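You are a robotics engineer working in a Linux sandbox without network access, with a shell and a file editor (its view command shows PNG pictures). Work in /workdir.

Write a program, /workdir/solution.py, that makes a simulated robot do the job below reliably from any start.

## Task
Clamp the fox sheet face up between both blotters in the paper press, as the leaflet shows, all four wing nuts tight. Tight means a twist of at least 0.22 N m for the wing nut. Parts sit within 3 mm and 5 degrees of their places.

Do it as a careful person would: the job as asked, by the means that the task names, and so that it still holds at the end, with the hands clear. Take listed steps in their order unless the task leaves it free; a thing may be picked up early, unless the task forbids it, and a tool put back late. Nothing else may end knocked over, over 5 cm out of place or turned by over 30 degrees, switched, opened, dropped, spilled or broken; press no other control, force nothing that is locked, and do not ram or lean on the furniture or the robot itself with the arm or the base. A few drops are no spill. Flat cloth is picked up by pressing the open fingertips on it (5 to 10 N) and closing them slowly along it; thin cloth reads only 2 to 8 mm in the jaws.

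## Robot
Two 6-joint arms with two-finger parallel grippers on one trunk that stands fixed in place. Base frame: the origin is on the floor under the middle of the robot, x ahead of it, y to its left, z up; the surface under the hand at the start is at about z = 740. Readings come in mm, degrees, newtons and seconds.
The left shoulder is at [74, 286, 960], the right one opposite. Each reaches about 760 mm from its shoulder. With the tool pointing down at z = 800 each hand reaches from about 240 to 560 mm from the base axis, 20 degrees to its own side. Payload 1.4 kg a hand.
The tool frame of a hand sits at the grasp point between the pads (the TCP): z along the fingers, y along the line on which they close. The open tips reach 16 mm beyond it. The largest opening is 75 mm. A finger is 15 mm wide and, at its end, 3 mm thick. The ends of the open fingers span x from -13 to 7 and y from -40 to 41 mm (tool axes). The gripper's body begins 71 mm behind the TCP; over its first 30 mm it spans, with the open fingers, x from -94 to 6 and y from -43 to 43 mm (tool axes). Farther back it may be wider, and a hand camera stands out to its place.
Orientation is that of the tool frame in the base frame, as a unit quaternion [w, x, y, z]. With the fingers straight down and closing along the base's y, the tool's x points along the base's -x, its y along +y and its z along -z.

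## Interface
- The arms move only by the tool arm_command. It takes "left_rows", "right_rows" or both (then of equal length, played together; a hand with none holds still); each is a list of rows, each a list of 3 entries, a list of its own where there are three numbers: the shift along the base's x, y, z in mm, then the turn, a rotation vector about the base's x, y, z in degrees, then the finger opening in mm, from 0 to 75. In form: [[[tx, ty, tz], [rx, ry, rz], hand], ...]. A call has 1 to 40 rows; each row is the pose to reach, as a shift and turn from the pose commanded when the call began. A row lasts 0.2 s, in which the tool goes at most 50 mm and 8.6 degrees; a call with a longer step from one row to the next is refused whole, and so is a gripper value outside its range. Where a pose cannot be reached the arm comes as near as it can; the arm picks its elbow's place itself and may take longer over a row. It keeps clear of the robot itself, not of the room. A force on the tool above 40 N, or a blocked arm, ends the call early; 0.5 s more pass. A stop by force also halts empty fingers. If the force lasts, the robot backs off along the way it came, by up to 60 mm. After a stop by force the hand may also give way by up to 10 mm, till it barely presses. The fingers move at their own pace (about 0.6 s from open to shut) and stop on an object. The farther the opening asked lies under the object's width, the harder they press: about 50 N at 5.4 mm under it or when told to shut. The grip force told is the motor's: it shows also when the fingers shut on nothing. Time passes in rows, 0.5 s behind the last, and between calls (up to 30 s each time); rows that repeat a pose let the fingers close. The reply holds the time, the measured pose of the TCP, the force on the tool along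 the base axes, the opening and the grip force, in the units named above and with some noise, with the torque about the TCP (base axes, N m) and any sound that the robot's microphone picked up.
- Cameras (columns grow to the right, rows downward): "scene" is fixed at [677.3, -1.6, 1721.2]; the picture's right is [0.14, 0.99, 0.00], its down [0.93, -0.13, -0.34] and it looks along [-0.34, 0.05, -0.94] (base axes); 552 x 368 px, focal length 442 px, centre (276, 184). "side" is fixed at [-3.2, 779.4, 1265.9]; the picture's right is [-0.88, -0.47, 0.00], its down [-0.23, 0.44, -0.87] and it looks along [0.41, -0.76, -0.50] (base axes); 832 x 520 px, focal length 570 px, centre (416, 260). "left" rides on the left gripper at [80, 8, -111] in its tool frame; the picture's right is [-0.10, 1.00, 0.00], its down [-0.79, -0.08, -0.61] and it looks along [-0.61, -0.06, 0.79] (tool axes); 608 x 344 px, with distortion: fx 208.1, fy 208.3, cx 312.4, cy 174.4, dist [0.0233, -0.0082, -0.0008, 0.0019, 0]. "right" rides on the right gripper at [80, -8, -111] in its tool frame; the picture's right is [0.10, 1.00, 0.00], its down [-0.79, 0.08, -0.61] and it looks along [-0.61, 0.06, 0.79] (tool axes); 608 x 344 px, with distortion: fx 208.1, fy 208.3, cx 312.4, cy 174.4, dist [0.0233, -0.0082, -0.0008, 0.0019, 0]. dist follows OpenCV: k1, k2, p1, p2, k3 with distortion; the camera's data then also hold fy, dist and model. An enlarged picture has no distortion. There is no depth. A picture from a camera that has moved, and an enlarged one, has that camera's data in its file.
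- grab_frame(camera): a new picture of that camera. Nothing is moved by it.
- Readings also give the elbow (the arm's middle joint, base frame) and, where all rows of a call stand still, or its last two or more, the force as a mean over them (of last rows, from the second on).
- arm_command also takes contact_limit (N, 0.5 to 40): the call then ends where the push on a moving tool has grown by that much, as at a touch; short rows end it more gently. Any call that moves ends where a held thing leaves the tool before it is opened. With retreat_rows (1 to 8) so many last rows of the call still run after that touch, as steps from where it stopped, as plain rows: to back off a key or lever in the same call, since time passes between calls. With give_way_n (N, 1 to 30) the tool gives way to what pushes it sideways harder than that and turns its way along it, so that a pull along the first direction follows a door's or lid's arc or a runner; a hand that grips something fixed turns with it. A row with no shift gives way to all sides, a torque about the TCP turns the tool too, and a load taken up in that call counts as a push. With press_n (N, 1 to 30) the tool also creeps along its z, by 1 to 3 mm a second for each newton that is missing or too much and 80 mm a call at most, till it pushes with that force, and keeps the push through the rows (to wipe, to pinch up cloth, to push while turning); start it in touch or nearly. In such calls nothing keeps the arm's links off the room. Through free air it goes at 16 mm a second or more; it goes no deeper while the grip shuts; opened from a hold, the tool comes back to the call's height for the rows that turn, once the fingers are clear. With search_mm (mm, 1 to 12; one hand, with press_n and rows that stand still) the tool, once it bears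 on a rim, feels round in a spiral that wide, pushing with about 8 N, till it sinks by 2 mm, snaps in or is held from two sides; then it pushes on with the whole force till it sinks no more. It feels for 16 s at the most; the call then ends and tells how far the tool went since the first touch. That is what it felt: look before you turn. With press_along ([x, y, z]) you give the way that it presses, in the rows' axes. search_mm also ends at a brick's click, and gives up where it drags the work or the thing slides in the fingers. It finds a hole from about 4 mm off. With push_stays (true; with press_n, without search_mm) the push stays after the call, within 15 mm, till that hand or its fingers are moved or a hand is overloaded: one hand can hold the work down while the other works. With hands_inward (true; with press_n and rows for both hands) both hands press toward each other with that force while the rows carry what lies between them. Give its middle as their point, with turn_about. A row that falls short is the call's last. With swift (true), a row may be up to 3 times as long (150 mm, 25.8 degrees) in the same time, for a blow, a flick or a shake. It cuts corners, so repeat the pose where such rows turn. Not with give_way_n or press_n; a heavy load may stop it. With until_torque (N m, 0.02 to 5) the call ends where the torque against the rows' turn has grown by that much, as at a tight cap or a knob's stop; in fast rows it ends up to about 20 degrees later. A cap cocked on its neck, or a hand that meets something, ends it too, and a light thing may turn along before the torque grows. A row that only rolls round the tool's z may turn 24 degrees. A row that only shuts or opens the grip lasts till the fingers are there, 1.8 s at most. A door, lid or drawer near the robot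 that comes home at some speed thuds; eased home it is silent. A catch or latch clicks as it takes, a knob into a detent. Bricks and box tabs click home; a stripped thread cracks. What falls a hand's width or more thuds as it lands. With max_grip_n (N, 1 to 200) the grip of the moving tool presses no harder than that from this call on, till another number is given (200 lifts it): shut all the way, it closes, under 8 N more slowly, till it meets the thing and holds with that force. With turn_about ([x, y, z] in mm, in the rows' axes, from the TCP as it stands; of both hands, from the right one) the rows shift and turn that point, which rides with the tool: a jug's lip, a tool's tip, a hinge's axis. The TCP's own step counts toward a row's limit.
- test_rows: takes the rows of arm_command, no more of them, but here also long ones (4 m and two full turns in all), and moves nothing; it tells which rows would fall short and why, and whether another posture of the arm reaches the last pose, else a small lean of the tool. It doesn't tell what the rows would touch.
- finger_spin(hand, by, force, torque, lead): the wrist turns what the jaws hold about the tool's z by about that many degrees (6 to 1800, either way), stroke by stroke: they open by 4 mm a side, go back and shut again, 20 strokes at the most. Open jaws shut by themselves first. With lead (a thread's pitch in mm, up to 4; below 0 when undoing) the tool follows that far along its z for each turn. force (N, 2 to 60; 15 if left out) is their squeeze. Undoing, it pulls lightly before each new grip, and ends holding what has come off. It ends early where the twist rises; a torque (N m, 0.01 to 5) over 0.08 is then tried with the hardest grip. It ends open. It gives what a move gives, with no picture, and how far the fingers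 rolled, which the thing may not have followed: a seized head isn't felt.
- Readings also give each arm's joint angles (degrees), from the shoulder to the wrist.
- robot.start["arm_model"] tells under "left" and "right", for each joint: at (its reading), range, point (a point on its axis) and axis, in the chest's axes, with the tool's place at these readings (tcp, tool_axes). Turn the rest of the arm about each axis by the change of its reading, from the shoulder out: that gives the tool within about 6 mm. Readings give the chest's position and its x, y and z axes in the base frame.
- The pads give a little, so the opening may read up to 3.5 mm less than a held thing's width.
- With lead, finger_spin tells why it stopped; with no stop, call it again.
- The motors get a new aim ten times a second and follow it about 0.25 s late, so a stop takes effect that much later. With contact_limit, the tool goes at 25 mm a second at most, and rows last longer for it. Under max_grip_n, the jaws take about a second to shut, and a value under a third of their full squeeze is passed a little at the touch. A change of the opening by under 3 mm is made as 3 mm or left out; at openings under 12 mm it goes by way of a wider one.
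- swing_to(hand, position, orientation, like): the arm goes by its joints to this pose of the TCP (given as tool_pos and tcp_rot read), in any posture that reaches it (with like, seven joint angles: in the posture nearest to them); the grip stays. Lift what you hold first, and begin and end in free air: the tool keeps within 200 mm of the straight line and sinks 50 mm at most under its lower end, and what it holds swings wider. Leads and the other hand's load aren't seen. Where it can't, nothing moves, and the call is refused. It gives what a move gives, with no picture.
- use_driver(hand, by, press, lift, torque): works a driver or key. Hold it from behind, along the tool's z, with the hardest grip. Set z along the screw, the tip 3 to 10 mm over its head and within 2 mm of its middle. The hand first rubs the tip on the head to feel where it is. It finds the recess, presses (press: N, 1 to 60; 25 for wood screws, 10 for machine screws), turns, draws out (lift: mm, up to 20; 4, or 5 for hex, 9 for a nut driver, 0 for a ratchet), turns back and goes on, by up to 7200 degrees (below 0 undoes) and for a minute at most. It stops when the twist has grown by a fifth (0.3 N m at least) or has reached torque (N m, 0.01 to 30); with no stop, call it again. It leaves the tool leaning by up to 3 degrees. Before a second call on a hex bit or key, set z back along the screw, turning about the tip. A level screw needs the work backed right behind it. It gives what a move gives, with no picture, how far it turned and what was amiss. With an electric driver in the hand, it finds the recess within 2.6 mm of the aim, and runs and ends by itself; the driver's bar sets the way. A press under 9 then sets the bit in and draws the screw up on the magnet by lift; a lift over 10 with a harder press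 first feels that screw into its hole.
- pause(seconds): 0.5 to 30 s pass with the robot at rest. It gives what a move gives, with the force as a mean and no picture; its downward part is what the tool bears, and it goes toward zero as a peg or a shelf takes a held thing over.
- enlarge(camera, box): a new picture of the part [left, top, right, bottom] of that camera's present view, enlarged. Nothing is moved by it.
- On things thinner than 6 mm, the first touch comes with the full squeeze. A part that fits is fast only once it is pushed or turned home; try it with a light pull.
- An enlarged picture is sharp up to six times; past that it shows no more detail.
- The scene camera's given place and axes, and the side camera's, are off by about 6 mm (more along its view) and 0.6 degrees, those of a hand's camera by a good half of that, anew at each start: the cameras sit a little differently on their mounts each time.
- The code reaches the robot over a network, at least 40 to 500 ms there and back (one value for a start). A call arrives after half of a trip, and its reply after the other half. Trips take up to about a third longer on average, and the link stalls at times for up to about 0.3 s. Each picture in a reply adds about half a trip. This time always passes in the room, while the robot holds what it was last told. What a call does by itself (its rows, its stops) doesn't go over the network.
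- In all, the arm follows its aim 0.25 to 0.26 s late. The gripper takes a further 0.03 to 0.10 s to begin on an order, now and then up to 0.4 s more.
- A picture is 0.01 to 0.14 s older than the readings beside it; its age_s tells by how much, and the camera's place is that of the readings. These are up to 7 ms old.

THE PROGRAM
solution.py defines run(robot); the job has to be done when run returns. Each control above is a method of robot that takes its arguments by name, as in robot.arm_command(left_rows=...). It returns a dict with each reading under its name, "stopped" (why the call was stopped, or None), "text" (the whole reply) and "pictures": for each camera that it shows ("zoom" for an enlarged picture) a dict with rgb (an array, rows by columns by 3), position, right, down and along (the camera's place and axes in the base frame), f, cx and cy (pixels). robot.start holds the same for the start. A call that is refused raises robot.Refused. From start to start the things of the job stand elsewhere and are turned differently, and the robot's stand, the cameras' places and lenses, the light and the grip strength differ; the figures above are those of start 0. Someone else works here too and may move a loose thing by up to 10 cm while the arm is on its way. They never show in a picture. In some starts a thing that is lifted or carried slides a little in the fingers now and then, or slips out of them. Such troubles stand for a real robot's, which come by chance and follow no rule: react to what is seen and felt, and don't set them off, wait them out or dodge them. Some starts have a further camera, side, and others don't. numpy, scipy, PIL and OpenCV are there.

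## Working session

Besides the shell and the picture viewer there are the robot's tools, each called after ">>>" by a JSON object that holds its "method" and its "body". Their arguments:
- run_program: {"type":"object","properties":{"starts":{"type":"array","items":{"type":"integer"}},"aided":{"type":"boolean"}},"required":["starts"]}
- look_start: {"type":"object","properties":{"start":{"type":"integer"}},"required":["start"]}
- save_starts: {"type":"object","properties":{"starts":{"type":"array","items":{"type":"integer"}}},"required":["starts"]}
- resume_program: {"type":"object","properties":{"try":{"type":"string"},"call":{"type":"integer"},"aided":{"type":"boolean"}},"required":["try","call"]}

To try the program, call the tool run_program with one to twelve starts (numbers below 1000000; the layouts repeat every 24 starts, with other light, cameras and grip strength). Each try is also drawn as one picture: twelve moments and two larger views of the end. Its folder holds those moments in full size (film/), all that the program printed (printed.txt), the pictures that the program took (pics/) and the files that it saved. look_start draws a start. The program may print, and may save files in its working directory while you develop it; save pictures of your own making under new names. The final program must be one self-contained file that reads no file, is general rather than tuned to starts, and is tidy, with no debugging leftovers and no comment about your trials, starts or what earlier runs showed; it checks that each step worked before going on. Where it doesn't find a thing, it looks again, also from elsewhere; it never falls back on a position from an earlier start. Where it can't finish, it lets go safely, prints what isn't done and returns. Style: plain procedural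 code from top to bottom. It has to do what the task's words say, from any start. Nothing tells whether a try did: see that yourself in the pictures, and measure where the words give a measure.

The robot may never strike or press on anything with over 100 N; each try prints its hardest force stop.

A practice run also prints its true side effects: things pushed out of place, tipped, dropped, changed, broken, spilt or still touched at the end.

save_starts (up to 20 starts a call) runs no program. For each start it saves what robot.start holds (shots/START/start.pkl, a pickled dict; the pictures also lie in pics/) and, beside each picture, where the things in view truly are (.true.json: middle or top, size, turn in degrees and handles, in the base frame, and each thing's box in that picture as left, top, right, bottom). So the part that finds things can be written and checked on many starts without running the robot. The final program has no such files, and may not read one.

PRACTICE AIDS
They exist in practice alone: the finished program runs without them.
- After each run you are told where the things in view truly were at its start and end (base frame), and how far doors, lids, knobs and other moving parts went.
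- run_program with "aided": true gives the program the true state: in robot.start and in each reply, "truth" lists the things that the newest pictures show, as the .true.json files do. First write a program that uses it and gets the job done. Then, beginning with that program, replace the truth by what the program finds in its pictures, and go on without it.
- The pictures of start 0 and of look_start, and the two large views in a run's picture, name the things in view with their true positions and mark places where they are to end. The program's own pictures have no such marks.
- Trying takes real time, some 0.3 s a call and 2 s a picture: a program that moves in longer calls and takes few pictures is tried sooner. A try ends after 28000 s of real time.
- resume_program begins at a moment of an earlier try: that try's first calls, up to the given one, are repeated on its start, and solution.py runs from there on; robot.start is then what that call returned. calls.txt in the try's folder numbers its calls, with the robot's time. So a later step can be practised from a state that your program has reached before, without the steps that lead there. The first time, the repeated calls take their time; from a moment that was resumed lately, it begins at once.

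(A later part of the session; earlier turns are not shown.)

```bash
cd /workdir && cat src/g_grip.py src/l_moving.py src/m_steps.py
```

```text
# ---------------------------------------------------------------- taking and holding

TIP_CORNERS = np.array([[6.0, 0, 17], [-5.5, 0, 17]])


def tips_round(point, R, level):
    """The tool pose with the very ends of the fingers round the point and down on the level."""
    T = pose(R, point - R @ [0.3 + 4 * -R[2, 0], 0, 13])
    return shifted(T, (level - apply(T, TIP_CORNERS)[:, 2].min()) * Z)


def room_along(arm, poses):
    return min(joints_for(arm, T)[1] for T in poses)


def room_for(arm, T, opening, skip, load=None, lift=45):
    """How much room to spare the hand has at T and above it; the fingers' ends may be on the surface."""
    q, room = joints_for(arm, T)
    if room > 1:
        room = min(room, joints_for(arm, shifted(T, lift * Z))[1] + 1)
    if room <= 1:
        return room - 1
    balls = arm_balls(arm, q, opening, load)
    ends = np.linalg.norm(balls[:, :3] - apply(T, 17 * Z), axis=1) < opening / 2 + 22
    floors = ("table", "board", "base", "plate")
    return min(room - 1, clearance(balls[~ends], skip) - 5, 2 * clearance(balls[ends], tuple(skip) + floors) - 3,
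               4 * clearance(balls[ends] + [0, 0, 7, 0], skip) - 6)


def look_at(arm, part, spread, reach=18, guesses=None):
    """Finds a loose part anew with the hand's camera."""
    view = hand_view(arm, apply(part.T, np.vstack(part.kind.body)), reach + 4)
    T, found = locate(view, part.kind, guesses or [part.T], reach, spread)
    show("look", view, between(part.T, T), found)  # DEV
    if found < 0.5:
        raise Trouble("a part is not where it was seen")
    part.T = T


def rise(arm, height, speed=15):
    return glide(arm, shifted(tool_pose(arm), height * Z), speed=speed)


def push(arm, shift, speed=4):
    """Shifts the commanded pose, whatever the tool meets: the soft arm then presses or drags."""
    count = int(np.linalg.norm(shift) / speed) + 1
    return checked(send(arm, [shifted(arm.command, shift * (i + 1) / count) for i in range(count)]))


def bear_down(arm, T, depth=4):
    """Goes straight to T and on downward until the soft arm rests lightly on what is there."""
    checked(glide(arm, T, shifted(T, -depth * Z), speed=7))
    for _ in range(4):
        before = tool_pose(arm)[2, 3]
        if before > T[2, 3] - depth + 3.5 and arm.force[2] > 2.5:
            return
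        push(arm, -3 * Z)
        log("bear", tool_pose(arm)[2, 3] - T[2, 3], arm.force)  # DEV
        if before - tool_pose(arm)[2, 3] < 0.6:
            return


def take_hold(arm, part, width, slack=3.5):
    """Shuts the fingers on a part and notes how it lies in the hand."""
    gap = fingers(arm, 0)
    log("gap", gap, width)  # DEV
    if not width - slack - 1 < gap < width + 1.5:
        raise Trouble("the fingers did not close on the part as they should")
    arm.held, arm.hold, part.state = part, inv(tool_pose(arm)) @ part.T, "held"
    carry(arm, arm.hold)


def carry(arm, hold):
    half = arm.held.kind.half
    step = max(8, half.max() / 4)
    points = box_points(np.maximum(half - 3, 0), step) + arm.held.kind.middle
    arm.hold, arm.load = hold, np.c_[apply(hold, points), np.full(len(points), 3.0)]


def holder_of(part):
    return next(arm for arm in job.arms if arm.held is part)


def let_go(arm, opening, state="loose"):
    fingers(arm, opening)
    if arm.held:
        arm.held.T, arm.held.state = tool_pose(arm) @ arm.hold, state
    arm.held = arm.hold = arm.load = None


# ---------------------------------------------------------------- moving things to where the arms can work

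# The larger this is, in square mm, the later the towed press swings in behind its stud.
SWING_LAG = 36000


def see_press(guesses, reach):
    """Measures with the fixed camera where the closed press stands, which is near one of the guessed bases."""
    plates = [base @ inv(job.base) @ job.plate.T for base in guesses]
    view = scene_view([apply(T, corners(PRESS)) for T in plates], reach + 15)
    T, found = best_fit(view, PLATE, nudged(best_overlaps(view, PLATE, plates, reach)[0]), 5, [30, 30, 0.02, 0.02, 0.02, 5], 0.8)
    show("press", view, between(plates[0], T), found)  # DEV
    if found < 0.45:
        raise Trouble("the press is not where it was")
    press_is_at(levelled(levelled(T, job.plate.T[2, 3]) @ inv(job.plate.T) @ job.base, BASE_Z))


def leading_seat(shift):
    return max(job.seats, key=lambda seat: stud_tip(seat) @ shift)


def towed(shift):
    """Where the base ends when its leading stud is drawn along by the shift: it swings in behind that stud."""
    seat, base = leading_seat(shift), job.base
    for _ in range(5):
        tip = stud_tip(seat, base)
        swing_in = np.degrees(np.cross(tip - base[:3, 3], shift / 5)[2] / SWING_LAG)
        base = shifted(turned(base, tip, Z, swing_in), shift / 5)
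    return base


def off_path(target, points):
    """How far the points lie from the ground that the press may sweep on its way to the target."""
    way = between(job.base, target)
    return np.min([box_distance(twisted(job.base, share * way * [1, 1, 1, 1, 1, turn]), (*PRESS, 200), points)
                   for share in np.linspace(0, 1, 10) for turn in (0.3, 1.5)], axis=0)


def within_one_reach(base, spare):
    seats = sorted(job.seats, key=lambda seat: -stud_tip(seat, base)[0])
    return any(all(spin_room(arm, seat, base) > spare for seat in seats) for arm in job.arms)


def working_place():
    """The nearest place for the press where one hand can turn all four nuts."""
    if within_one_reach(job.base, 6):
        return job.base
    rack = apply(job.rack, along_sides(corners((50, 70)), 6)[0])
    shifts = sorted(itertools.product(range(-200, 41, 10), range(-105, 361, 15), [0]), key=lambda d: np.hypot(1.2 * d[0], d[1]))
    bases = [towed(np.array(shift, float)) for shift in shifts]
    for inset, spare in ((72, 15), (58, 12), (45, 9)):
        for base in bases:
            if (over_board(base[:3, 3], -inset) and within_one_reach(base, spare)
                    and off_path(base, rack).min() > min(10, off_path(job.base, rack).min() - 3)):
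                return base
    raise Trouble("there is no place where a hand reaches all four studs")


def haul(arm, way, weight=0.0):
    """Slides the gripped press along the twist, bearing this weight, and lets go; tells how far the hand came.

    The pull that this takes is learnt from how far the soft arm falls short.
    """
    start, length, share = tool_pose(arm), np.linalg.norm(way[:2]) + 0.01, 0.0
    pull = 2 * unit(way[:3])
    for _ in range(int(length / 25) + 8):
        goal = twisted(start, way * min(share + 30 / length, 1))
        arm.burden = -pull - weight * Z
        checked(glide(arm, goal, speed=6))
        share = between(start, tool_pose(arm))[:2] @ way[:2] / length ** 2
        log("haul", share * length, pull[:2], between(goal, tool_pose(arm)), arm.force)  # DEV
        if (1 - share) * length < 3:
            break
        pull = pull + 0.09 * between(tool_pose(arm), goal)[:3] * [1, 1, 0]
        pull = pull * min(1, 16 / np.linalg.norm(pull))
    arm.burden = 0 * Z
    checked(send(arm, joint_rows(arm, [arm.q], 8)))
    come = between(start, tool_pose(arm)) * [1, 1, 0, 0, 0, 1]
    let_go(arm, NUT_OPENING, "laid")
    checked(rise(arm, 45))
    park(arm)
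    return come


def take_stud(arm, seat, yaw):
    if seat.nut:
        foot, gap, wings = come_to_nut(arm, seat)
        return take_hub(arm, foot + gap * Z, wings_at(arm, foot, wings)[0])

    def round_stud(tip):
        return tips_round(tip - 4 * Z, pointing_down(yaw, SPIN_LEAN), tip[2] - 0.75 * bare_length(seat))

    tip = stud_tip(seat)
    travel(arm, shifted(round_stud(tip), 22 * Z), 36)
    tip = find_stud(hand_view(arm, [tip, tip - 20 * Z], 26), seat, tip, 18)
    checked(glide(arm, shifted(round_stud(tip), 14 * Z), round_stud(tip), speed=8))
    return shut_round(arm, round_stud(tip), 8)


def tow_press(target):
    """Draws the press along by a stud, so that nothing rubs on the sheets, which are not clamped yet."""
    seat = leading_seat(between(job.base, target)[:3])
    shift, options = stud_tip(seat, target) - stud_tip(seat), []
    for arm, turn in itertools.product(job.arms, range(-80, 81, 20)):
        yaw = heading(stud_tip(seat) - arm.root) + turn
        T = on_stud(seat, yaw, SPIN_LEAN)
        room = min(room_for(arm, T, NUT_OPENING, names_at(seat)), joints_for(arm, shifted(T, shift + 40 * Z))[1], 12)
        options.append((room - abs(turn) / 100, arm, yaw))
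    room, arm, yaw = max(options, key=lambda o: o[0])
    if room < 0:
        raise Trouble("no hand can draw the press to where it is wanted")
    log("TOW", arm.name, seat.index, shift, between(job.base, target), room)  # DEV
    job.home = job.base if job.home is None else job.home
    take_stud(arm, seat, yaw)
    guess = towed(haul(arm, np.r_[shift, 0, 0, 0])[:3])
    see_press([turned(guess, stud_tip(seat, guess), Z, a) for a in (0, 4, -4, 8, -8, 12, -12, 16, -16)], 16)
    rel("blotter", "press plate")  # DEV


def plan_slide(target):
    """The arm and the grip on the handle with which the press can be slid to the target."""
    options, skip = [], ["handle", "plate", "stud", "base"] + [name_of(part) for part in press_parts()]
    for arm, (grip, lean) in itertools.product(job.arms, handle_grips()):
        ends = [job.plate.T @ grip, target @ inv(job.base) @ job.plate.T @ grip]
        room = room_along(arm, ends + [shifted(T, 45 * Z) for T in ends])
        if (room > 1 and posture_ok(arm, ends[0], HANDLE_OPENING, 1, skip[:2])
                and posture_ok(arm, ends[1], HANDLE_OPENING, 5, skip)):
            options.append((min(room, 24) - abs(lean) / 4, arm, grip))
    if not options:
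        raise Trouble("no hand can slide the press to where it is wanted")
    return max(options, key=lambda o: o[0])[1:]


def slide_press(target):
    """Slides the clamped press by its handle, with a part of its weight taken off the board."""
    arm, grip = plan_slide(target)
    log("SLIDE", arm.name, grip[:3, 2], between(job.base, target))  # DEV
    plate = job.plate.T
    take_handle(arm, grip)
    come = haul(arm, between(job.base, target), 4)
    job.plate.T = plate
    see_press(swivelled(twisted(job.base, come), (0, 4, -4)), 20)
    rel("blotter", "press plate")  # DEV


def setting_down(kind, hold, R, spot):
    """The tool pose, turned as R, in which the held part or the fingers just touch the spot."""
    T = pose(R, spot - R @ apply(hold, kind.middle))
    lowest = np.vstack([apply(T @ hold, np.vstack(kind.body)), apply(T, TIP_CORNERS)])[:, 2].min()
    return shifted(T, (spot[2] - lowest) * Z)


def righting_lean(hold):
    """The lean in which the hand holds the part most nearly upright, and the tilt that is left."""
    tilt, lean = min((tilt_of(pose(pointing_down(0, lean), 0 * Z) @ hold), lean) for lean in range(-28, 45, 3))
    return lean, tilt


def free_spots(part, near, target):
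    """Places on the board with room for the fingers and off the press's way, nearest to the point first."""
    grid = itertools.product(np.arange(30 - BOARD[0], 120, 20), np.arange(30 - BOARD[1], BOARD[1] - 29, 20), [0])
    spots = apply(job.board, list(grid))
    room = clearances(np.c_[spots + 8 * Z, np.zeros(len(spots))][:, None], ["table", "board", name_of(part)]).min(0)
    spots = spots[(room > 42) & (off_path(target, spots) > 52)]
    return spots[np.argsort(np.linalg.norm(spots - near, axis=1))]


def ways_to_take(part, righting, original=None):
    """Arm, turn, lean and the lean for setting down, for all grips on a part; the best first."""
    options = []
    for arm, lean in itertools.product(job.arms, range(-25, 45, 6)):
        for turn in [best_grip(arm, part, lean)[1]] if lies_flat(part) else (0, 180):
            T = grip_pose(part, turn, lean)
            later, tilt = righting_lean(inv(T) @ part.T) if righting else (lean, 0)
            room = room_for(arm, T, grip_size(part)[1], [name_of(original or part)]) if tilt < 35 else 0
            if room > 0:
                options.append((min(room, 8) - tilt / 2 - (abs(lean - 8) + abs(later - 8)) / 12, arm, turn, lean, later))
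    return [option[1:] for option in sorted(options, key=lambda o: -o[0])]


def plan_setting_down(arm, part, hold, lean, takers, target):
    """The tool pose that sets the part on a free spot: upright for one of the takers, else ready for righting."""
    near = np.mean([hand.root * [1, 1, 0] + [330, 0, BOARD_Z] for hand in [arm] + takers[:1]], axis=0)
    for spot in free_spots(part, near, target)[:40]:
        for turn in (0, 30, -30, 60, -60, 90, -90):
            T = setting_down(part.kind, hold, pointing_down(heading(spot - arm.root) + turn, lean), spot)
            if room_for(arm, T, grip_size(part)[1], [name_of(part)]) < 3:
                continue
            laid = SimpleNamespace(kind=part.kind, T=T @ hold)
            if tilt_of(laid.T) > 40:
                if ways_to_take(laid, True, part):
                    return T
                continue
            laid.T = levelled(laid.T, spot[2] - underside(part.kind))
            if not takers or any(best_grip(taker, laid, SPIN_LEAN, part)[0] > 4 for taker in takers):
                return T
    return None


def set_down(arm, T):
    part = arm.held
    travel(arm, shifted(T, 35 * Z))
    settle(arm, shifted(T, 35 * Z), 3, 2)
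    bear_down(arm, T, 2)
    let_go(arm, min(75, arm.gap + 16))
    checked(rise(arm, 40))
    middle = apply(part.T, part.kind.middle)
    guesses, spread = resting_poses(part.kind, *middle[:2])
    part.T = guesses[0]
    look_at(arm, part, spread, 14, guesses)


def move_small(parts, takers, target):
    """Brings one of the washers or nuts to a free spot off the press's way, if it can be upright and to a taker."""
    for righting, wanted in ((True, takers), (True, []), (False, [])):
        for part in parts:
            if lies_flat(part) and wanted is not takers:
                continue
            for arm, turn, lean, later in ways_to_take(part, righting)[:12]:
                hold = inv(grip_pose(part, turn, lean)) @ part.T
                T = plan_setting_down(arm, part, hold, later, wanted, target)
                if T is not None:
                    log("MOVE", arm.name, part.T[:3, 3], tilt_of(part.T), turn, lean, later, T[:3, 3])  # DEV
                    pick_small(arm, part, turn, lean)
                    return set_down(arm, T)
    raise Trouble("no hand can move a loose part to a better place")


# ---------------------------------------------------------------- the steps of the job

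def loose(parts):
    return [part for part in parts if part.state == "loose"]


def in_the_way(target):
    """The loose parts that the press would meet on its way to the target."""
    if np.linalg.norm(between(job.base, target)) < 1:
        return []
    return [part for part in loose(job.washers + job.nuts) if off_path(target, part.T[:3, 3]) < 16 + part.kind.half[0]]


def plan_washer(target):
    """The best way to bring a flat washer straight to a bare stud, or None; those in the press's way go first."""
    options, first = [], [name_of(part) for part in in_the_way(target)]
    for arm, lean in itertools.product(job.arms, (SPIN_LEAN, 0, 22)):
        takes = [best_grip(arm, part, lean) + (part,) for part in loose(job.washers) if lies_flat(part)]
        puts = [best_approach(arm, seat, lean) + (seat,) for seat in job.seats if not seat.washer]
        for (take_room, turn, part), (put_room, yaw, seat) in itertools.product(takes, puts):
            if take_room > 0 and put_room > 3:
                rating = min(take_room, put_room, 8) - abs(lean - SPIN_LEAN) / 6 + 20 * (name_of(part) in first)
                options.append((rating, arm, part, turn, lean, seat, yaw))
    return max(options, key=lambda o: o[0])[1:] if options else None


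def bring_press(target):
    for part in in_the_way(target):
        move_small([part], [], target)
    tow_press(target)


def put_washers():
    for _ in range(14):
        bare = [seat for seat in job.seats if not seat.washer]
        if not bare:
            rel("blotter", "press plate", "spacer washer"); snapshot("washers")  # DEV
            return
        if not loose(job.washers):
            raise Trouble("a washer was not found")
        target = working_place()
        option = plan_washer(target)
        takers = [arm for arm in job.arms if any(best_approach(arm, seat, SPIN_LEAN)[0] > 3 for seat in bare)]
        if option:
            arm, part, turn, lean, seat, yaw = option
            log("WASHER", arm.name, part.T[:3, 3], turn, lean, seat.index, yaw)  # DEV
            pick_small(arm, part, turn, lean)
            fit_washer(arm, seat, yaw)
        elif target is job.base or takers and (in_the_way(target) or not all(map(lies_flat, loose(job.washers)))):
            first = [name_of(part) for part in in_the_way(target)]
            move_small(sorted(loose(job.washers), key=lambda w: (name_of(w) not in first, lies_flat(w))), takers, target)
        else:
            bring_press(target)
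    raise Trouble("the washers are not all on")


def plan_nut():
    """The best way to bring a standing nut straight to a stud that has none, or None."""
    options = []
    for seat in job.seats:
        for arm in [] if seat.nut else spinners(seat):
            for part in filter(lies_flat, loose(job.nuts)):
                room, turn = best_grip(arm, part, SPIN_LEAN)
                if room > 0:
                    options.append((min(room, 6) + min(spin_room(arm, seat), 10) / 2 - part.T[1, 3] / 1000, arm, part, turn, seat))
    return max(options, key=lambda o: o[0])[1:] if options else None


def put_nuts():
    for _ in range(20):
        target = working_place()
        started = [seat for seat in job.seats if seat.nut and not seat.down]
        bare = [seat for seat in job.seats if not seat.nut]
        if target is not job.base:
            bring_press(target)
        elif started:
            arms = spinners(started[0])
            run_down(min(arms, key=lambda arm: np.linalg.norm(tool_pose(arm)[:3, 3] - stud_tip(started[0]))), started[0])
            snapshot("down%d" % sum(seat.down for seat in job.seats))  # DEV
        elif not bare:
            return
        elif not loose(job.nuts):
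            raise Trouble("a nut was not found")
        elif plan_nut():
            arm, part, turn, seat = plan_nut()
            log("NUT", arm.name, part.T[:3, 3], turn, seat.index)  # DEV
            pick_small(arm, part, turn, SPIN_LEAN)
            start_nut(arm, seat)
        else:
            move_small(sorted(loose(job.nuts), key=lambda nut: -nut.T[1, 3]), spinners(bare[0]), job.base)
    raise Trouble("the nuts are not all on")


def tighten_nuts():
    """Goes round crosswise until none of the nuts gives any more at the full twist."""
    firm = 0
    for seat in job.seats * 9:
        arms = spinners(seat)
        if not arms:
            bring_press(working_place())
            continue
        tight, went = tighten(max(arms, key=lambda arm: arm.side), seat)
        firm = 0 if not tight else firm + 1 if went < 12 else 1
        rel("press plate", "wing nut", "press base")  # DEV
        if firm == 4:
            snapshot("tight"); probe(job.arms[0], job.seats[1])  # DEV
            return
    raise Trouble("the nuts are not all tight")


def return_press():
    for shift, turn in ((5, 3), (8, 5), (20, 10)):
        way = between(job.base, job.base if job.home is None else job.home)
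        if np.linalg.norm(way[:2]) < shift and abs(way[5]) < turn:
            return
        slide_press(job.home)
    raise Trouble("the press is not back at its place")


def calibrate_arms():
    for arm in job.arms:
        if not arm.calibrated:
            calibrate(arm)
    snapshot("cal")  # DEV


# ---------------------------------------------------------------- recovery

def put_away(arm):
    """Sets a held washer or nut down on a free spot."""
    part = arm.held
    checked(rise(arm, 35))
    T = plan_setting_down(arm, part, arm.hold, righting_lean(arm.hold)[0], [], job.base)
    if T is None:
        raise Trouble("there is no free spot for the part in the hand")
    set_down(arm, T)


def on_a_stud(part, T):
    """Whether the part is a nut that is so low over a stud that its thread may have taken."""
    return part.kind is NUT and any(np.linalg.norm(T[:3, 3] - stud_tip(seat) + 8 * Z) < 14 for seat in job.seats)


def make_safe(arm):
    """Relaxes the arm, sets down what it holds, except a sheet, and takes the hand clear."""
    part = arm.held
    arm.burden = arm.burden * Z * (not job.closed)
    note(job.robot.pause(seconds=1))
    regain(arm)
    send(arm, joint_rows(arm, [against_friction(arm, arm.q, arm.q)], 8))
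    if any(part is sheet for sheet in job.sheets):
        checked(rise(arm, 30))
        return
    if part is job.plate and arm.gap > 12 and not job.closed:
        put_plate_back(arm)
    elif part and part is not job.plate and arm.gap > 8 and not on_a_stud(part, tool_pose(arm) @ arm.hold):
        put_away(arm)
    release(arm)


def release(arm):
    """Opens the hand where it is and takes it up where it is near anything."""
    arm.burden = 0 * Z
    let_go(arm, max(arm.opening, arm.gap + 20))
    if job.closed:
        job.plate.T, job.plate.state = plate_place(), "laid"
    if clearance(arm_balls(arm, arm.q, arm.opening)) < 25:
        rise(arm, 40)


def lower_load(arm):
    """Lowers what the hand holds until it is just over whatever is beneath."""
    for _ in range(4):
        glide(arm, shifted(tool_pose(arm), -max(0, clearance(tool_balls(tool_pose(arm), arm.opening, arm.load))) * Z), speed=8)


def withdraw(arm):
    """Lets go safely of anything that the hand still holds and folds the arm away."""
    for action in (make_safe, lower_load, release):
        try:
            if arm.held or arm.opening < 10:
                action(arm)
        except (Trouble, job.robot.Refused) as trouble:
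            print("While letting go: %s." % trouble)
    try:
        park(arm)
    except (Trouble, job.robot.Refused) as trouble:
        print("The %s arm is not folded away: %s." % (arm.name, trouble))


def attempt(step):
    """Runs a step; after trouble it makes the hands safe, looks round anew and goes on with the step."""
    for tries_left in range(7, -1, -1):
        try:
            if job.troubled:
                for arm in job.arms:
                    make_safe(arm)
                survey()
                job.troubled = False
            return step()
        except (Trouble, job.robot.Refused) as trouble:
            log("TROUBLE", step.__name__, repr(trouble)); snapshot("trouble%d" % job.calls)  # DEV
            job.troubled = True
            if not tries_left:
                raise Trouble(str(trouble))


def start_job(robot):
    job.robot = robot
    job.robot = Spy(robot)  # DEV
    job.arms = [make_arm("left"), make_arm("right")]
    note(robot.start)
    job.scene_pose = camera_pose(robot.start["pictures"]["scene"])
    job.sheets, job.plate = [new_part(kind, None, "racked") for kind, _, _ in SLOTS], new_part(PLATE, None)
    job.washers, job.nuts, job.seats = [], [], new_seats()
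    job.base = job.home = None
    job.stacked, job.surveyed, job.closed, job.troubled = 0, False, False, False


STEPS = [(survey, "finding the parts"), (calibrate_arms, "calibrating the arms"), (stack_sheets, "laying the sheets"),
         (lay_plate, "laying the plate"), (put_washers, "putting on the washers"), (put_nuts, "putting on the nuts"),
         (tighten_nuts, "tightening the nuts"), (return_press, "sliding the press back to its place")]


def do_steps(steps):
    for i, (step, _) in enumerate(steps):
        try:
            attempt(step)
        except Trouble as trouble:
            print("Not done: %s (%s)." % (", ".join(name for _, name in steps[i:]), trouble))
            return False
    return True


def run(robot):
    start_job(robot)
    if do_steps(STEPS):
        print("The press is loaded and its four nuts are tight.")
    for arm in job.arms:
        withdraw(arm)
```

```bash
cd /workdir && cat src/dev.py t14.py lg2.sh ed.py off.py; ls runs | tail -30
```

```text
# development aids
import pickle, time, os
np.set_printoptions(precision=2, suppress=True, linewidth=200)
_n = [0]
def log(*a):
    with open('log.txt', 'a') as f:
        print('[%.0f #%d]' % (getattr(job, 'now', 0), getattr(job, 'calls', 0)), *[('%.2f' % x if isinstance(x, (float, np.floating)) else x) for x in a], file=f)
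def overlay(view):
    im = np.ascontiguousarray(view.image[:, :, ::-1].astype('u1'))
    v, uv, w, g = getattr(job, 'last_fit', (None,) * 4)
    if v is view:
        for p, gg, ww in zip(uv, g, w):
            if abs(p).max() < 5000: cv2.circle(im, (int(p[0]), int(p[1])), 1, (0, 255, 0) if gg > .3 else (0, 0, 255) if ww > .3 else (255, 0, 0), -1)
    return im
def show(name, view, *a, **extra):
    _n[0] += 1
    os.makedirs('dbg', exist_ok=True)
    f = 'dbg/%03d_%s' % (_n[0], name)
    cv2.imwrite(f + '.jpg', overlay(view), [1, 88])
    pickle.dump(dict(rgb=view.image.astype('u1'), T=view.T, f=view.f, centre=view.centre, screens=view.screens, tools=[tool_pose(x) for x in job.arms], gaps=[x.gap for x in job.arms], **extra), open(f + '.pkl', 'wb'))
    log(f[4:], *a)
def load_view(f):
    d = pickle.load(open(f, 'rb'))
    return SimpleNamespace(image=d['rgb'].astype('f4'), **d)
class Spy:
    def __init__(s, r): s.r = r; s.start = r.start; s.Refused = r.Refused; job.calls = 0; job.truth = r.start.get('truth')
    def __getattr__(s, k):
        def call(**kw):
            job.calls += 1
            r = getattr(s.r, k)(**kw)
            job.now = r.get('time_s', getattr(job, 'now', 0))
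            if r.get('truth'): job.truth = r['truth']
            odd = [l for l in r['text'].split('\n') if not l.startswith(('time_s', 'left_', 'right_', 'chest', 'left joints', 'right joints', 'taken')) and 'times; it has' not in l]
            if odd: log('   >>', k, ' | '.join(odd)[:400])
            return r
        return call
KINDS = dict(NUT=NUT, WASHER=WASHER, PLATE=PLATE, BLOTTER=BLOTTER, FOX=FOX)
class _P(pickle.Pickler):
    def persistent_id(s, o):
        for k, v in KINDS.items():
            if o is v: return k
class _U(pickle.Unpickler):
    def persistent_load(s, k): return KINDS[k]
def snapshot(name):
    d = {k: v for k, v in vars(job).items() if k not in ('robot', 'last_fit')}
    with open('state_%s.pkl' % name, 'wb') as f: _P(f).dump((d, job.robot.start))
    log('snapshot', name)
def load_state(f):
    d, start = _U(open(f, 'rb')).load()
    vars(job).update(d)
    for a in job.arms: a.burden = getattr(a, 'burden', 0 * Z)
    for k, v in dict(home=None, stacked=3, surveyed=True, troubled=False, closed=job.plate.state=='laid').items():
        if not hasattr(job, k): setattr(job, k, v)
    if not hasattr(job, 'seats'): job.seats = new_seats()
    return start
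def restore(robot, f):
    start = load_state(f); calls = job.calls
    now = robot.start
    job.robot = Spy(robot); job.robot.start = start; job.calls = calls
    if 'left_tool_pos' in now: note(now)
def truth(name):
    return [t for t in job.truth if t['name'] == name]
def shot(name, cam, P, pad):
    if cam == 'side': v = enlarged('side', camera_pose(job.robot.start['pictures']['side']), P, pad)
    elif cam == 'scene': v = scene_view(P, pad)
    else: v = hand_view(cam, P, pad)
    show(name, v); return v
def record(arm, part, options):
    with open('moves.pkl', 'ab') as f: pickle.dump((arm.name, np.array([inverse(arm, T)[0] for T in part]), arm.q, arm.held and arm.held.kind.half[0], arm.force, arm.torque, arm.gap, list(options)), f)
def rel(*names):
    if not job.truth: return
    job.robot.grab_frame(camera='scene')
    if not truth('press base'): return log('TRUE no base')
    b=truth('press base')[0]
    log('TRUE',b['centre'][:2],b['yaw'],[(t['name'][-5:],np.subtract(t['centre'],b['centre']).tolist(),wrap(t['yaw']-b['yaw'],180),t['tilt']) for name in names for t in truth(name) if t['tilt'] not in (88,92) and t is not b])

def resume(robot, name):
    import glob
    best = None
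    for f in sorted(glob.glob('/workdir/runs/*/state_%s.pkl' % name))[::-1][:60]:
        d, _ = _U(open(f, 'rb')).load()
        miss = abs(d['now'] - robot.start['time_s'])
        if best is None or miss < best[0]: best = (miss, f)
        if miss < 1.2: break
    restore(robot, best[1]); log('RESUMED', best[1][14:], best[0])

def tr(name,near):
    job.robot.grab_frame(camera='scene')
    c=[t for t in job.truth if t['name']==name]
    if not c: log('TRUE none',name);return
    t=min(c,key=lambda t:np.linalg.norm(np.subtract(t['centre'],near)))
    log('TRUE',t['name'],t['centre'],t.get('yaw'),t.get('tilt'))
    return t

def probe(arm, seat):
    foot, gap, wings = come_to_nut(arm, seat)
    take_hub(arm, foot, wings_at(arm, foot, wings)[0])
    q0 = arm.q.copy(); c0 = inverse(arm, arm.command)[0]; out = []
    for k in range(1, 30):
        T = turned(forward(arm, c0), forward(arm, q0)[:3, 3], Z, -1.2 * k)
        send(arm, [T, T, T])
        out.append((round(float(q0[5] - arm.q[5]), 1), round(float(arm.torque[2]), 2)))
        if arm.torque[2] > 0.6: break
    log('PROBE', seat.index, out)
    send(arm, [forward(arm, arm.q)]); fingers(arm, NUT_OPENING)
    log('PROBE went', wings - see_nut(arm, seat, foot, gap, wings + np.arange(0, 180, 15))[2])
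    rise(arm, 35)
from off import *
import sys,glob
def moves(d):
    M=[]
    with open(d+'/moves.pkl','rb') as f:
        while True:
            try:M.append(pickle.load(f))
            except EOFError:break
    return M
if __name__=='__main__':
  for d in sorted(glob.glob('runs/041_*')):
    M=[m for m in moves(d) if m[0]=='left']
    out=[]
    for j in range(6):
        S,E=[],[]
        for a,b in zip(M,M[1:]):
            name,qs,q,held,F,Tq,gap,opt=b
            if len(qs)!=2 or opt or (held and held>50) or (not held and gap<25): continue
            dq=q[j]-a[2][j]
            if abs(dq)>0.04 and abs(F[2])<5: S.append(np.sign(dq));E.append(qs[-1][j]-q[j])
        S,E=np.array(S),np.array(E)
        p,n=E[S>0],E[S<0]
        out.append('%5.2f%+5.2f~%.2f'%((np.median(p)-np.median(n))/2,(np.median(p)+np.median(n))/2,1.48*np.median(np.abs(np.r_[p-np.median(p),n-np.median(n)]))))
    print(d[-7:],len(S),' '.join(out))
#!/bin/bash
for d in /workdir/runs/$1*; do echo "== $d"; sed -n "/${3:-.}/,\$p" $d/log.txt | grep "$2" | sed -e 's/^\[[0-9]* //' -e "s/'//g" -e 's/\.0\([],)]\)/\1/g' -e 's/  */ /g' -e 's/, /,/g' | cut -c1-${4:-170}; grep -A40 Traceback $d/printed.txt | tail -1; done
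import re
def sub(f,a,b,n=1):
    f='/workdir/src/'+f
    s=open(f).read(); assert a in s,(f,a); open(f,'w').write(s.replace(a,b) if n==0 else s.replace(a,b,n))
def func(f,name,new):
    f='/workdir/src/'+f
    s=open(f).read()
    m=re.search(r'^def %s\(.*?(?=^\n\n(?:def |# -|[A-Z_]+ = )|\Z)'%name,s,re.S|re.M); assert m,(f,name)
    tail=s[m.end():]
    new=new.strip('\n')
    open(f,'w').write(s[:m.start()]+(new+'\n'+(tail if tail else '\n\n') if new else tail[2:]))
# offline job state from the saved truth
from lib import *
import json,glob,lib
class FR:
    Refused=Exception
def things(s):
    d={}
    for f in glob.glob(f'shots/{s}/pics/*.true.json'):
        t=json.load(open(f));th=t if isinstance(t,list) else t.get('things',t)
        for x in th: d[(x['name'],tuple(x['centre']))]=x
    return list(d.values())
def setup(s):
    job.truth=None;job.surveyed=True;job.home=None
    r=FR();r.start=pickle.load(open(f'shots/{s}/start.pkl','rb'));job.robot=r
    job.arms=[make_arm('left'),make_arm('right')];note(r.start)
    for a in job.arms: a.q=np.array([85*a.side,-5,5,-20,0,0.]);a.command=forward(a,a.q)
    job.scene_pose=camera_pose(r.start['pictures']['scene'])
    th=things(s);g=lambda n:[x for x in th if x['name']==n]
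    h=dict(centre=np.add(g('fox sheet')[0]['centre'],[0,-49,0]),yaw=-90);job.board=flat(h['centre'][0]-45,h['centre'][1]+260,748,0)
    b=g('press base')[0];job.base=flat(*b['centre'][:2],BASE_Z,b['yaw']+90)
    job.base=job.base@flat(0,0,0,0 if b['size'][0]<b['size'][1] else 90)
    p=g('press plate')[0];job.plate=new_part(PLATE,flat(*p['centre'][:2],748,p['yaw']+(90 if p['size'][0]<p['size'][1] else 0)))
    job.rack=flat(*h['centre'][:2],748,h['yaw']+90)
    job.sheets=[new_part(k,slot_pose(job.rack,i),'racked') for i,(k,_,_) in enumerate(SLOTS)]
    job.washers=[]
    for w in g('spacer washer'):
        c=np.array(w['centre']);T=flat(*c)
        if w.get('tilt',0)>10:
            l=apply(inv(job.board),c);ax=int(np.argmax(np.abs(l[:2])-BOARD));dn=job.board[:3,ax]*np.sign(l[ax])
            T=pose(rot(np.cross(Z,dn),w['tilt']),c)
        job.washers.append(new_part(WASHER,T))
    job.nuts=[]
    for n in g('wing nut'):
        c=n['centre']
        job.nuts.append(new_part(NUT,flat(c[0],c[1],748+8,n['yaw'])@pose(rot(X,-90),-10*Y) if n.get('tilt',0)>45 else flat(c[0],c[1],748,n['yaw'])))
lib.log=lambda *a:print(*[('%.1f'%x if isinstance(x,(float,np.floating)) else x) for x in a])
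def after_sheets():
    for i,sh in enumerate(job.sheets): sh.T=sheet_places(i)[0];sh.state='laid'
027_start22
027_start8
028_start8
029_start14
030_start8
031_start14
032_start8
033_start0
034_start8
035_start0
036_start0
037_start0
038_start0
039_start0
040_start0
040_start12
040_start18
040_start3
040_start5
040_start7
041_start0
041_start11
041_start12
041_start14
041_start18
041_start21
041_start23
041_start3
041_start5
041_start6
```

```bash
cd /workdir && cat src/h_sheets.py src/i_plate.py
```

```text
# ---------------------------------------------------------------- sheets

SHEET_OPENING, SHEET_BITE, SLIDING_OPENING = 26, 28, 14
# Let go at this tilt, a sheet is neither drawn along by the finger nor pushed away by it.
NEUTRAL_TILT = 36
# How far the command lies below a sheet that is slid; the lowest one drags the most.
SLIDING_DEPTH = (10, 7, 7)


def stack_height(count):
    return sum(2 * sheet.kind.half[2] for sheet in job.sheets[:count])


def sheet_places(index):
    """The poses that the sheet may have on the base; a blotter may lie either way up."""
    kind = job.sheets[index].kind
    return [job.base @ flat(0, 0, stack_height(index) + kind.half[2], yaw) @ pose(rot(Y, flip), 0 * Z)
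            for yaw in (0, 180) for flip in ((0,) if kind is FOX else (0, 180))]


def propped(place, kind, tilt):
    """The sheet with its far edge at its place and its held edge raised."""
    return turned(place, apply(place, -kind.half[1] * Y), unit(np.cross(place[:3, 1], Z)), tilt)


def sheet_grip(kind, side, lean):
    """The tool in the sheet's axes, holding the middle of its top edge."""
    R = np.c_[side * X, side * Z, -Y] @ rot(Y, -lean)
    return pose(R, (kind.half[1] - SHEET_BITE) * Y - R @ (16 * Z))


def easing_down(place, kind, hold, tilt):
    """The opening, and the tool poses, in which the lower finger lets the sheet's edge sink and leaves it."""
    R = (propped(place, kind, tilt) @ inv(hold))[:3, :3]
    width, back, up_finger = 2 * kind.half[1], place[:3, 1], propped(place, kind, tilt)[:3, 1]
    last = np.degrees((15 + 12 * up_finger[2]) / width)
    opening = min(74, 2 * width * np.sin(np.radians(tilt - last - 2)))
    first = tilt - np.degrees(np.arcsin(opening / 2 / width))
    tip = [0, -np.sign(R[2, 1]) * opening / 2, 16]
    bite = kind.half[1] - apply(inv(hold), 16 * Z)[1]
    edges = [(apply(propped(place, kind, a), kind.half[1] * Y), depth)
             for a, depth in zip(np.linspace(first, last, 4), np.linspace(bite - 6, 12, 4))]
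    poses = [pose(R, edge - depth * up_finger - R @ tip) for edge, depth in edges[1:]]
    return opening, poses + [shifted(poses[-1], 22 * back), shifted(poses[-1], 22 * back + 30 * Z)]


def plan_laying(arm, index, grip):
    """The rating, the place and the tilt for each way to lay a sheet that is held so."""
    kind, options = job.sheets[index].kind, []
    skip = [name_of(other) for other in job.sheets[:index + 1]]
    for place in sheet_places(index):
        for tilt in sorted(range(28, 70, 4), key=lambda tilt: abs(tilt - NEUTRAL_TILT)):
            held = propped(place, kind, tilt) @ grip
            opening, poses = easing_down(place, kind, inv(grip), tilt)
            room = room_along(arm, [held, shifted(held, 30 * Z)] + poses)
            if (room > 2 and posture_ok(arm, held, 4, 8, skip)
                    and all(posture_ok(arm, T, opening, 8, skip + ["base"]) for T in poses[2:])):
                options.append((min(room, 8) - abs(tilt - NEUTRAL_TILT), place, tilt))
                break
    return options


def plan_sheet(index):
    """The arm and the grip that lay this sheet best, with room to spare."""
    sheet, options = job.sheets[index], []
    skip = [name_of(other) for other in job.sheets[:index + 1]]
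    for arm, side, lean in itertools.product(job.arms, (1, -1), (-12, 0, 12, 24, 36)):
        grip = sheet_grip(sheet.kind, side, lean)
        room = room_along(arm, [sheet.T @ grip, shifted(sheet.T @ grip, 50 * Z)])
        if room > 2 and posture_ok(arm, sheet.T @ grip, SHEET_OPENING, 6, skip):
            options += [(rating + min(room - 8, 0) - abs(lean) / 4 - 2 * arm.side, arm, grip)
                        for rating, _, _ in plan_laying(arm, index, grip)]
    if not options:
        raise Trouble("no hand can bring the sheet to the press")
    return max(options, key=lambda o: o[0])[1:]


def take_sheet(arm, sheet, grip):
    above = shifted(sheet.T @ grip, 50 * Z)
    beside = shifted(above, 55 * sheet.T[:3, 2])
    travel(arm, beside if posture_ok(arm, beside, SHEET_OPENING, 10) else above, SHEET_OPENING)
    view = hand_view(arm, apply(sheet.T, sheet.kind.body[0]), 15)
    view.screens.append(apply(sheet.T, block((56, 18), 0, 12) - (sheet.kind.half[1] - 9) * Y))
    guesses = [shifted(sheet.T, aside * sheet.T[:3, 2]) for aside in (0, 5, -5, 10, -10)]
    T, found = best_fit(view, sheet.kind, guesses, 5, [6, 6, 2, 1, 0.7, 3])
    show("sheet", view, between(sheet.T, T), found)  # DEV
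    if found < 0.4:
        raise Trouble("a sheet is not where it was seen")
    sheet.T = T
    checked(glide(arm, shifted(T @ grip, 50 * Z), shifted(T @ grip, 38 * Z)))
    settle(arm, shifted(T @ grip, 38 * Z), 2.5)
    checked(glide(arm, T @ grip, speed=10))
    settle(arm, T @ grip, 1.2)
    take_hold(arm, sheet, 2 * sheet.kind.half[2])
    checked(rise(arm, 50, 12))


def see_held_sheet(arm):
    """Measures how the sheet lies in the hand; along its line of sight the camera tells little."""
    sheet, expected = arm.held, tool_pose(arm) @ arm.hold
    view = scene_view(apply(expected, sheet.kind.body[0]), 25)
    guesses = [expected @ flat(0, slid, 0) for slid in (0, -8, -16)]
    T, found = best_fit(view, sheet.kind, guesses, 6, [5, 5, 0.02, 1, 1, 3])
    show("held", view, between(expected, T), found)  # DEV
    if found < 0.45:
        raise Trouble("the sheet is not in the hand as it was")
    sight = unit(T[:3, 3] - view.T[:3, 3])
    off_plane = (T[:3, 3] - expected[:3, 3]) @ expected[:3, 2]
    carry(arm, inv(tool_pose(arm)) @ shifted(T, -0.7 * sight * off_plane / (sight @ expected[:3, 2])))


def check_base(arm):
    """Makes sure with the fixed camera that the base, as far as it shows, still stands where it did."""
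    view = scene_view(apply(job.base, corners(PRESS)), 15)
    view.screens += [apply(tool_pose(arm) @ arm.hold, piece) for piece in arm.held.kind.body]
    rim = make_kind(BASE.body, woody, any_edge, 8, BASE.marks)
    T, found = fit(view, job.base, rim, [3, 3, 0.02, 0.02, 0.02, 1], [8, 5, 3])
    show("base", view, between(job.base, T), found)  # DEV
    if found < 0.25 or np.linalg.norm(between(job.base, T)) > 3.5:
        raise Trouble("the base is not where it was")


def lay_sheet(arm, index):
    """Holds the sheet's far edge just over its line, lets the near edge down and draws the finger out."""
    sheet, options = arm.held, plan_laying(arm, index, inv(arm.hold))
    if not options:
        raise Trouble("the hand cannot lay the sheet as it holds it")
    _, place, tilt = max(options, key=lambda o: o[0])
    log("PLAN", arm.name, tilt, inv(arm.hold)[:3, 2])  # DEV
    wanted = propped(place, sheet.kind, tilt)
    travel(arm, shifted(wanted, 30 * Z) @ inv(arm.hold))
    see_held_sheet(arm)
    check_base(arm)
    T = shifted(wanted, 11 * Z) @ inv(arm.hold)
    checked(glide(arm, T, speed=10))
    settle(arm, T, 1.2, 3)
    see_held_sheet(arm)
    checked(glide(arm, shifted(wanted, 2.5 * Z) @ inv(arm.hold), speed=4))
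    log("touch", between(wanted, tool_pose(arm) @ arm.hold), arm.force)  # DEV
    opening, poses = easing_down(place, sheet.kind, arm.hold, tilt)
    let_go(arm, opening, "laid")
    sheet.T = place
    checked(glide(arm, *poses, speed=10))
    park(arm)


def sheet_offset(index, reach):
    """How far a laid sheet is from its place, in the base's axes: shift in x and y, and turn.

    The upper blotter shows a clear edge only where it juts over the lower one, elsewhere a faint shade.
    """
    sheet = job.sheets[index]
    level = job.base @ flat(0, 0, stack_height(index + 1) - sheet.kind.half[2])
    view = scene_view(apply(level, corners(sheet.kind.half)), 35)
    P, D = along_sides(corners(sheet.kind.half), 30)
    normals = np.cross(D, Z)
    levers = np.c_[normals[:, :2], np.radians(np.cross(P, normals)[:, 2])]
    shown = in_sight(view, apply(level, P)) & uncovered(view.T[:3, 3], apply(level, P), view.screens, 4)

    def seen(rule):
        expected, span = level @ flat(*sheet.offset[:2], 0, sheet.offset[2]), reach * pixels_per_mm(view, level)
        spots, _, strength = find_edges(view, expected, P, D, rule, span)
        job.last_fit = view, spots, strength * shown, strength * shown  # DEV
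        jut = ((apply(inv(level), back_project(view, spots, level[2, 3])) - P) * normals).sum(1)
        return jut, strength * shown / max(shown.sum(), 40)

    clear_jut, clear = seen(blue_outside if sheet.kind is FOX else blue_inside)
    faint_jut, faint = seen(shaded_outside) if index == 2 else (0, 0 * clear)
    beneath = levers @ job.sheets[0].offset if index == 2 else -99
    best = sheet.offset
    for step, count in ((1, reach), (0.15, 8)):
        shifts = np.arange(-count, count + 1) * step
        trials = best + np.array(list(itertools.product(shifts, shifts, np.arange(-8, 9) * step * 0.6)))
        juts = trials @ levers.T
        score = (np.exp(-((np.maximum(juts, beneath) - clear_jut) / (0.6 + step)) ** 2 / 2) @ clear
                 + (np.exp(-((juts - faint_jut) / (0.6 + step)) ** 2 / 2) * (juts < beneath - 1)) @ faint / 2)
        best = trials[np.argmax(score - 0.002 * np.linalg.norm(trials - sheet.offset, axis=1))]
    show("laid", view, index, best, score.max(), shown.sum())  # DEV
    if score.max() < 0.3:
        raise Trouble("a sheet is not on the base")
    sheet.offset, sheet.T = best, level @ flat(*best[:2], 0, best[2])
    return best


def sliding_pose(sheet, shift):
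    """The arm and the tool pose that put the fingertips on a laid sheet and hide little of its outline."""
    options, skip = [], [name_of(other) for other in job.sheets if other.state == "laid"]
    outline = apply(sheet.T, along_sides(corners(sheet.kind.half), 8)[0])
    spots = apply(sheet.T, corners((30, 18), sheet.kind.half[2]))
    for arm, lean, yaw in itertools.product(job.arms, (0, 8, 16, 24), range(0, 360, 20)):
        spot = min(spots, key=lambda spot: np.linalg.norm(spot - arm.root))
        R = rot(np.cross(unit((spot - arm.root) * [1, 1, 0]), Z), lean) @ pointing_down(yaw)
        T = tips_round(spot, R, spot[2])
        q, room = joints_for(arm, T)
        room = min(room, joints_for(arm, shifted(T, shift + 20 * unit(shift)))[1])
        if room > 4 and room_for(arm, T, SLIDING_OPENING, skip, lift=25) > 0:
            shown = uncovered(job.scene_pose[:3, 3], outline, arm_bodies(arm, q), 4).reshape(2, 2, -1)
            options.append((min(room, 15) - lean / 3 - 20 * abs(R[2, 1]) + 2 * shown.sum((0, 2)).min()
                            - np.linalg.norm(spot - arm.root) / 20, arm, T))
    if not options:
        raise Trouble("no hand can reach a sheet that is out of place")
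    return max(options, key=lambda o: o[0])[1:]


def slide_sheet(index):
    """Presses the fingertips on a laid sheet and draws it toward its place under the fixed camera.

    The soft arm first takes up a lead of some centimetres, which is given back before it lifts off.
    """
    sheet = job.sheets[index]
    way = -unit(sheet.offset[:2])
    ahead, left = job.base[:3, :2] @ way, -sheet.offset[:2] @ way
    arm, T = sliding_pose(sheet, left * ahead)
    log("slide with", arm.name, T[:3, 2], T[:3, 0], sheet.offset)  # DEV
    travel(arm, shifted(T, 18 * Z), SLIDING_OPENING)
    bear_down(arm, T, 2)
    pressed = shifted(tool_pose(arm), -SLIDING_DEPTH[index] * Z)
    checked(glide(arm, pressed, shifted(pressed, ahead), speed=4))
    trace = []  # DEV
    for _ in range(30):
        before, left = left, -sheet_offset(index, 6)[:2] @ way
        trace.append(round(float(left), 1))  # DEV
        if left < 0.5:
            break
        push(arm, np.clip(0.7 * left, 1 if before - left > 0.3 else 2, 5) * ahead, 1.5)
    log("slid", trace, sheet.offset)  # DEV
    checked(send(arm, [shifted(forward(arm, arm.q), -4 * Z)]))
    checked(rise(arm, 25, 8))
    park(arm)


def true_up(index):
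    """Measures a laid sheet and slides it to its place where that is needed."""
    for tolerance in (1.5, 1.5, 1.8, 2, 2.2):
        if np.hypot(*sheet_offset(index, 24)[:2]) < tolerance:
            return
        slide_sheet(index)
        rel("blotter", "fox sheet")  # DEV
    if np.hypot(*sheet_offset(index, 10)[:2]) > 3:
        raise Trouble("a sheet could not be brought to its place")


def stack_sheets():
    for index, sheet in enumerate(job.sheets):
        if sheet.state == "racked":
            arm, grip = plan_sheet(index)
            take_sheet(arm, sheet, grip)
        if sheet.state == "held":
            lay_sheet(holder_of(sheet), index)
            rel("blotter", "fox sheet"); snapshot("laid%d" % index)  # DEV
        if index == job.stacked:
            true_up(index)
            if index == 1:
                sheet_offset(0, 10)
            job.stacked += 1
    rel("blotter", "fox sheet"); snapshot("sheets")  # DEV


# ---------------------------------------------------------------- plate

HANDLE_OPENING, PLATE_WEIGHT = 50, 3.6


def plate_place():
    return job.base @ flat(0, 0, stack_height(3))


def handle_grips():
    """Tool poses in the plate's axes that hold the handle over the middle, each with its lean."""
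    grips = []
    for yaw, lean in itertools.product((0, 180), range(-20, 51, 5)):
        R = pointing_down(yaw, lean)
        T = pose(R, 27 * Z - R @ [-2, 0, 5])
        grips.append((shifted(T, max(0, PLATE_THICK + 4 - apply(T, TIP_CORNERS)[:, 2].min()) * Z), lean))
    return grips


def plan_plate():
    """The arm and the grip with which the plate can be both taken and laid."""
    options = []
    for arm, (grip, lean), yaw in itertools.product(job.arms, handle_grips(), (0, 180)):
        place = plate_place() @ flat(0, 0, 0, yaw)
        ends = [job.plate.T @ grip, place @ grip]
        room = room_along(arm, ends + [shifted(T, 75 * Z) for T in ends])
        if room > 1 and all(posture_ok(arm, T, HANDLE_OPENING, 1, ["handle", "plate"]) for T in ends):
            options.append((min(room, 18) - abs(lean) / 4, arm, grip))
    if not options:
        raise Trouble("no hand can bring the plate to the press")
    log("plate room", max(o[0] for o in options))  # DEV
    return max(options, key=lambda o: o[0])[1:]


def take_handle(arm, grip):
    travel(arm, shifted(job.plate.T @ grip, 45 * Z), HANDLE_OPENING)
    view = hand_view(arm, apply(job.plate.T, corners(PRESS)), 30)
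    seen, found = locate_plate(view, job.plate.T, 20)
    show("plate", view, between(job.plate.T, seen), found)  # DEV
    if found < 0.45:
        raise Trouble("the plate is not where it was seen")
    job.plate.T = seen
    settle(arm, shifted(seen @ grip, 45 * Z), 3)
    checked(glide(arm, seen @ grip, speed=10))
    settle(arm, seen @ grip, 1.5)
    take_hold(arm, job.plate, 2 * HANDLE[1])


def see_plate_in_hand(arm):
    """Measures with the hand's camera how the plate hangs in the fingers."""
    expected = tool_pose(arm) @ arm.hold
    view = hand_view(arm, apply(expected, corners(PRESS)), 20)
    guesses = [turned(expected, tool_pose(arm)[:3, 3], expected[:3, 1], a) for a in (0, 3, -3, 7, -7)]
    T, found = best_fit(view, PLATE, guesses, 4, [3, 3, 3, 3, 3, 1])
    show("inhand", view, between(expected, T), found)  # DEV
    if found < 0.45:
        raise Trouble("the plate is not in the hand as it was")
    carry(arm, inv(tool_pose(arm)) @ T)


def see_held_plate(arm, reach):
    """Measures with the fixed camera where the plate hangs over the base."""
    expected = tool_pose(arm) @ arm.hold
    view = scene_view(apply(expected, corners(PRESS)), 25)
    T, found = best_fit(view, PLATE, nudged(expected), reach, [10, 10, 0.02, 0.02, 0.02, 3], 0.88)
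    show("plate", view, between(expected, T), found)  # DEV
    if found < 0.45:
        raise Trouble("the plate is not in the hand as it was")
    carry(arm, inv(tool_pose(arm)) @ T)


def wiggle(arm, radius, twist, sink, rows=16):
    """Circles the commanded pose outward and back to the middle, turning to and fro and sinking."""
    commands = []
    for i in range(1, rows + 1):
        size, phase = np.sin(np.pi * i / rows), i * np.pi / 3
        shift = [size * radius * np.cos(phase), size * radius * np.sin(phase), -sink * min(1, 2 * i / rows)]
        commands.append(twisted(arm.command, np.r_[shift, 0, 0, size * twist * np.sin(0.63 * phase)]))
    return checked(send(arm, commands))


def height_over(arm, place):
    return (tool_pose(arm) @ arm.hold)[2, 3] - place[2, 3]


def lower_plate(arm, place):
    """Brings the plate's holes over the studs and lets it down on them; tells whether it went on."""
    tips = STUD_HEIGHT - stack_height(3)
    above = shifted(place, (tips + 6) * Z)
    for _ in range(4):
        settle(arm, above @ inv(arm.hold), 0.8, 4)
        see_held_plate(arm, 5)
        off = between(tool_pose(arm) @ arm.hold, above)
        log("hover", off, arm.sag)  # DEV
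        if np.hypot(*off[:2]) < 1 and abs(off[5]) < 0.5:
            break
    checked(glide(arm, shifted(place, (tips - 6) * Z) @ inv(arm.hold), speed=3))
    for radius in (3, 6, 10):
        log("lower", height_over(arm, place) - tips, arm.force)  # DEV
        if height_over(arm, place) < tips - 8:
            break
        wiggle(arm, radius, radius / 4, 5)
    log("lower", height_over(arm, place) - tips, arm.force)  # DEV
    if height_over(arm, place) > tips - 8:
        rel("press plate"); log("est", between(place, tool_pose(arm) @ arm.hold))  # DEV
        checked(rise(arm, 15, 5))
        return False
    arm.burden = 0 * Z
    push(arm, -(height_over(arm, place) + 12) * Z, 3)
    for _ in range(4):
        before = height_over(arm, place)
        wiggle(arm, 2, 0.5, 5, 8)
        log("seat", height_over(arm, place), arm.force)  # DEV
        if before - height_over(arm, place) < 0.7 and before < 4:
            return True
    arm.burden = -PLATE_WEIGHT * Z
    checked(rise(arm, tips + 10, 5))
    return False


def take_plate():
    arm, grip = plan_plate()
    log("PLAN", arm.name, grip[:3, 2])  # DEV
    take_handle(arm, grip)
    arm.burden = -PLATE_WEIGHT * Z
    lifted = shifted(tool_pose(arm), 70 * Z)
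    checked(glide(arm, lifted, speed=10))
    settle(arm, lifted, 4)
    see_plate_in_hand(arm)


def put_plate_back(arm):
    """Sets the held plate down where it was taken."""
    T = levelled(job.plate.T, job.plate.T[2, 3]) @ inv(arm.hold)
    if between(T, tool_pose(arm))[2] > 10:
        travel(arm, shifted(T, 50 * Z), speed=30)
    checked(glide(arm, T, speed=6))
    arm.burden, arm.sag = 0 * Z, np.zeros(6)
    bear_down(arm, T, 2)
    let_go(arm, HANDLE_OPENING)


def lay_plate():
    if job.closed:
        return
    take_plate()
    arm = holder_of(job.plate)
    place = max((plate_place() @ flat(0, 0, 0, yaw) for yaw in (0, 180)),
                key=lambda place: room_along(arm, [shifted(place, z * Z) @ inv(arm.hold) for z in (0, 60)]))
    travel(arm, shifted(place, 60 * Z) @ inv(arm.hold), speed=30)
    see_held_plate(arm, 12)
    checked(glide(arm, shifted(place, 40 * Z) @ inv(arm.hold), speed=8))
    if not any(lower_plate(arm, place) for _ in range(3)):
        raise Trouble("the plate does not go on the studs")
    arm.sag = np.zeros(6)
    checked(send(arm, [forward(arm, arm.q)]))
    let_go(arm, HANDLE_OPENING, "laid")
    job.plate.T, job.closed = place, True
    checked(rise(arm, 45))
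    park(arm)
    rel("blotter", "press plate"); snapshot("plate")  # DEV
```

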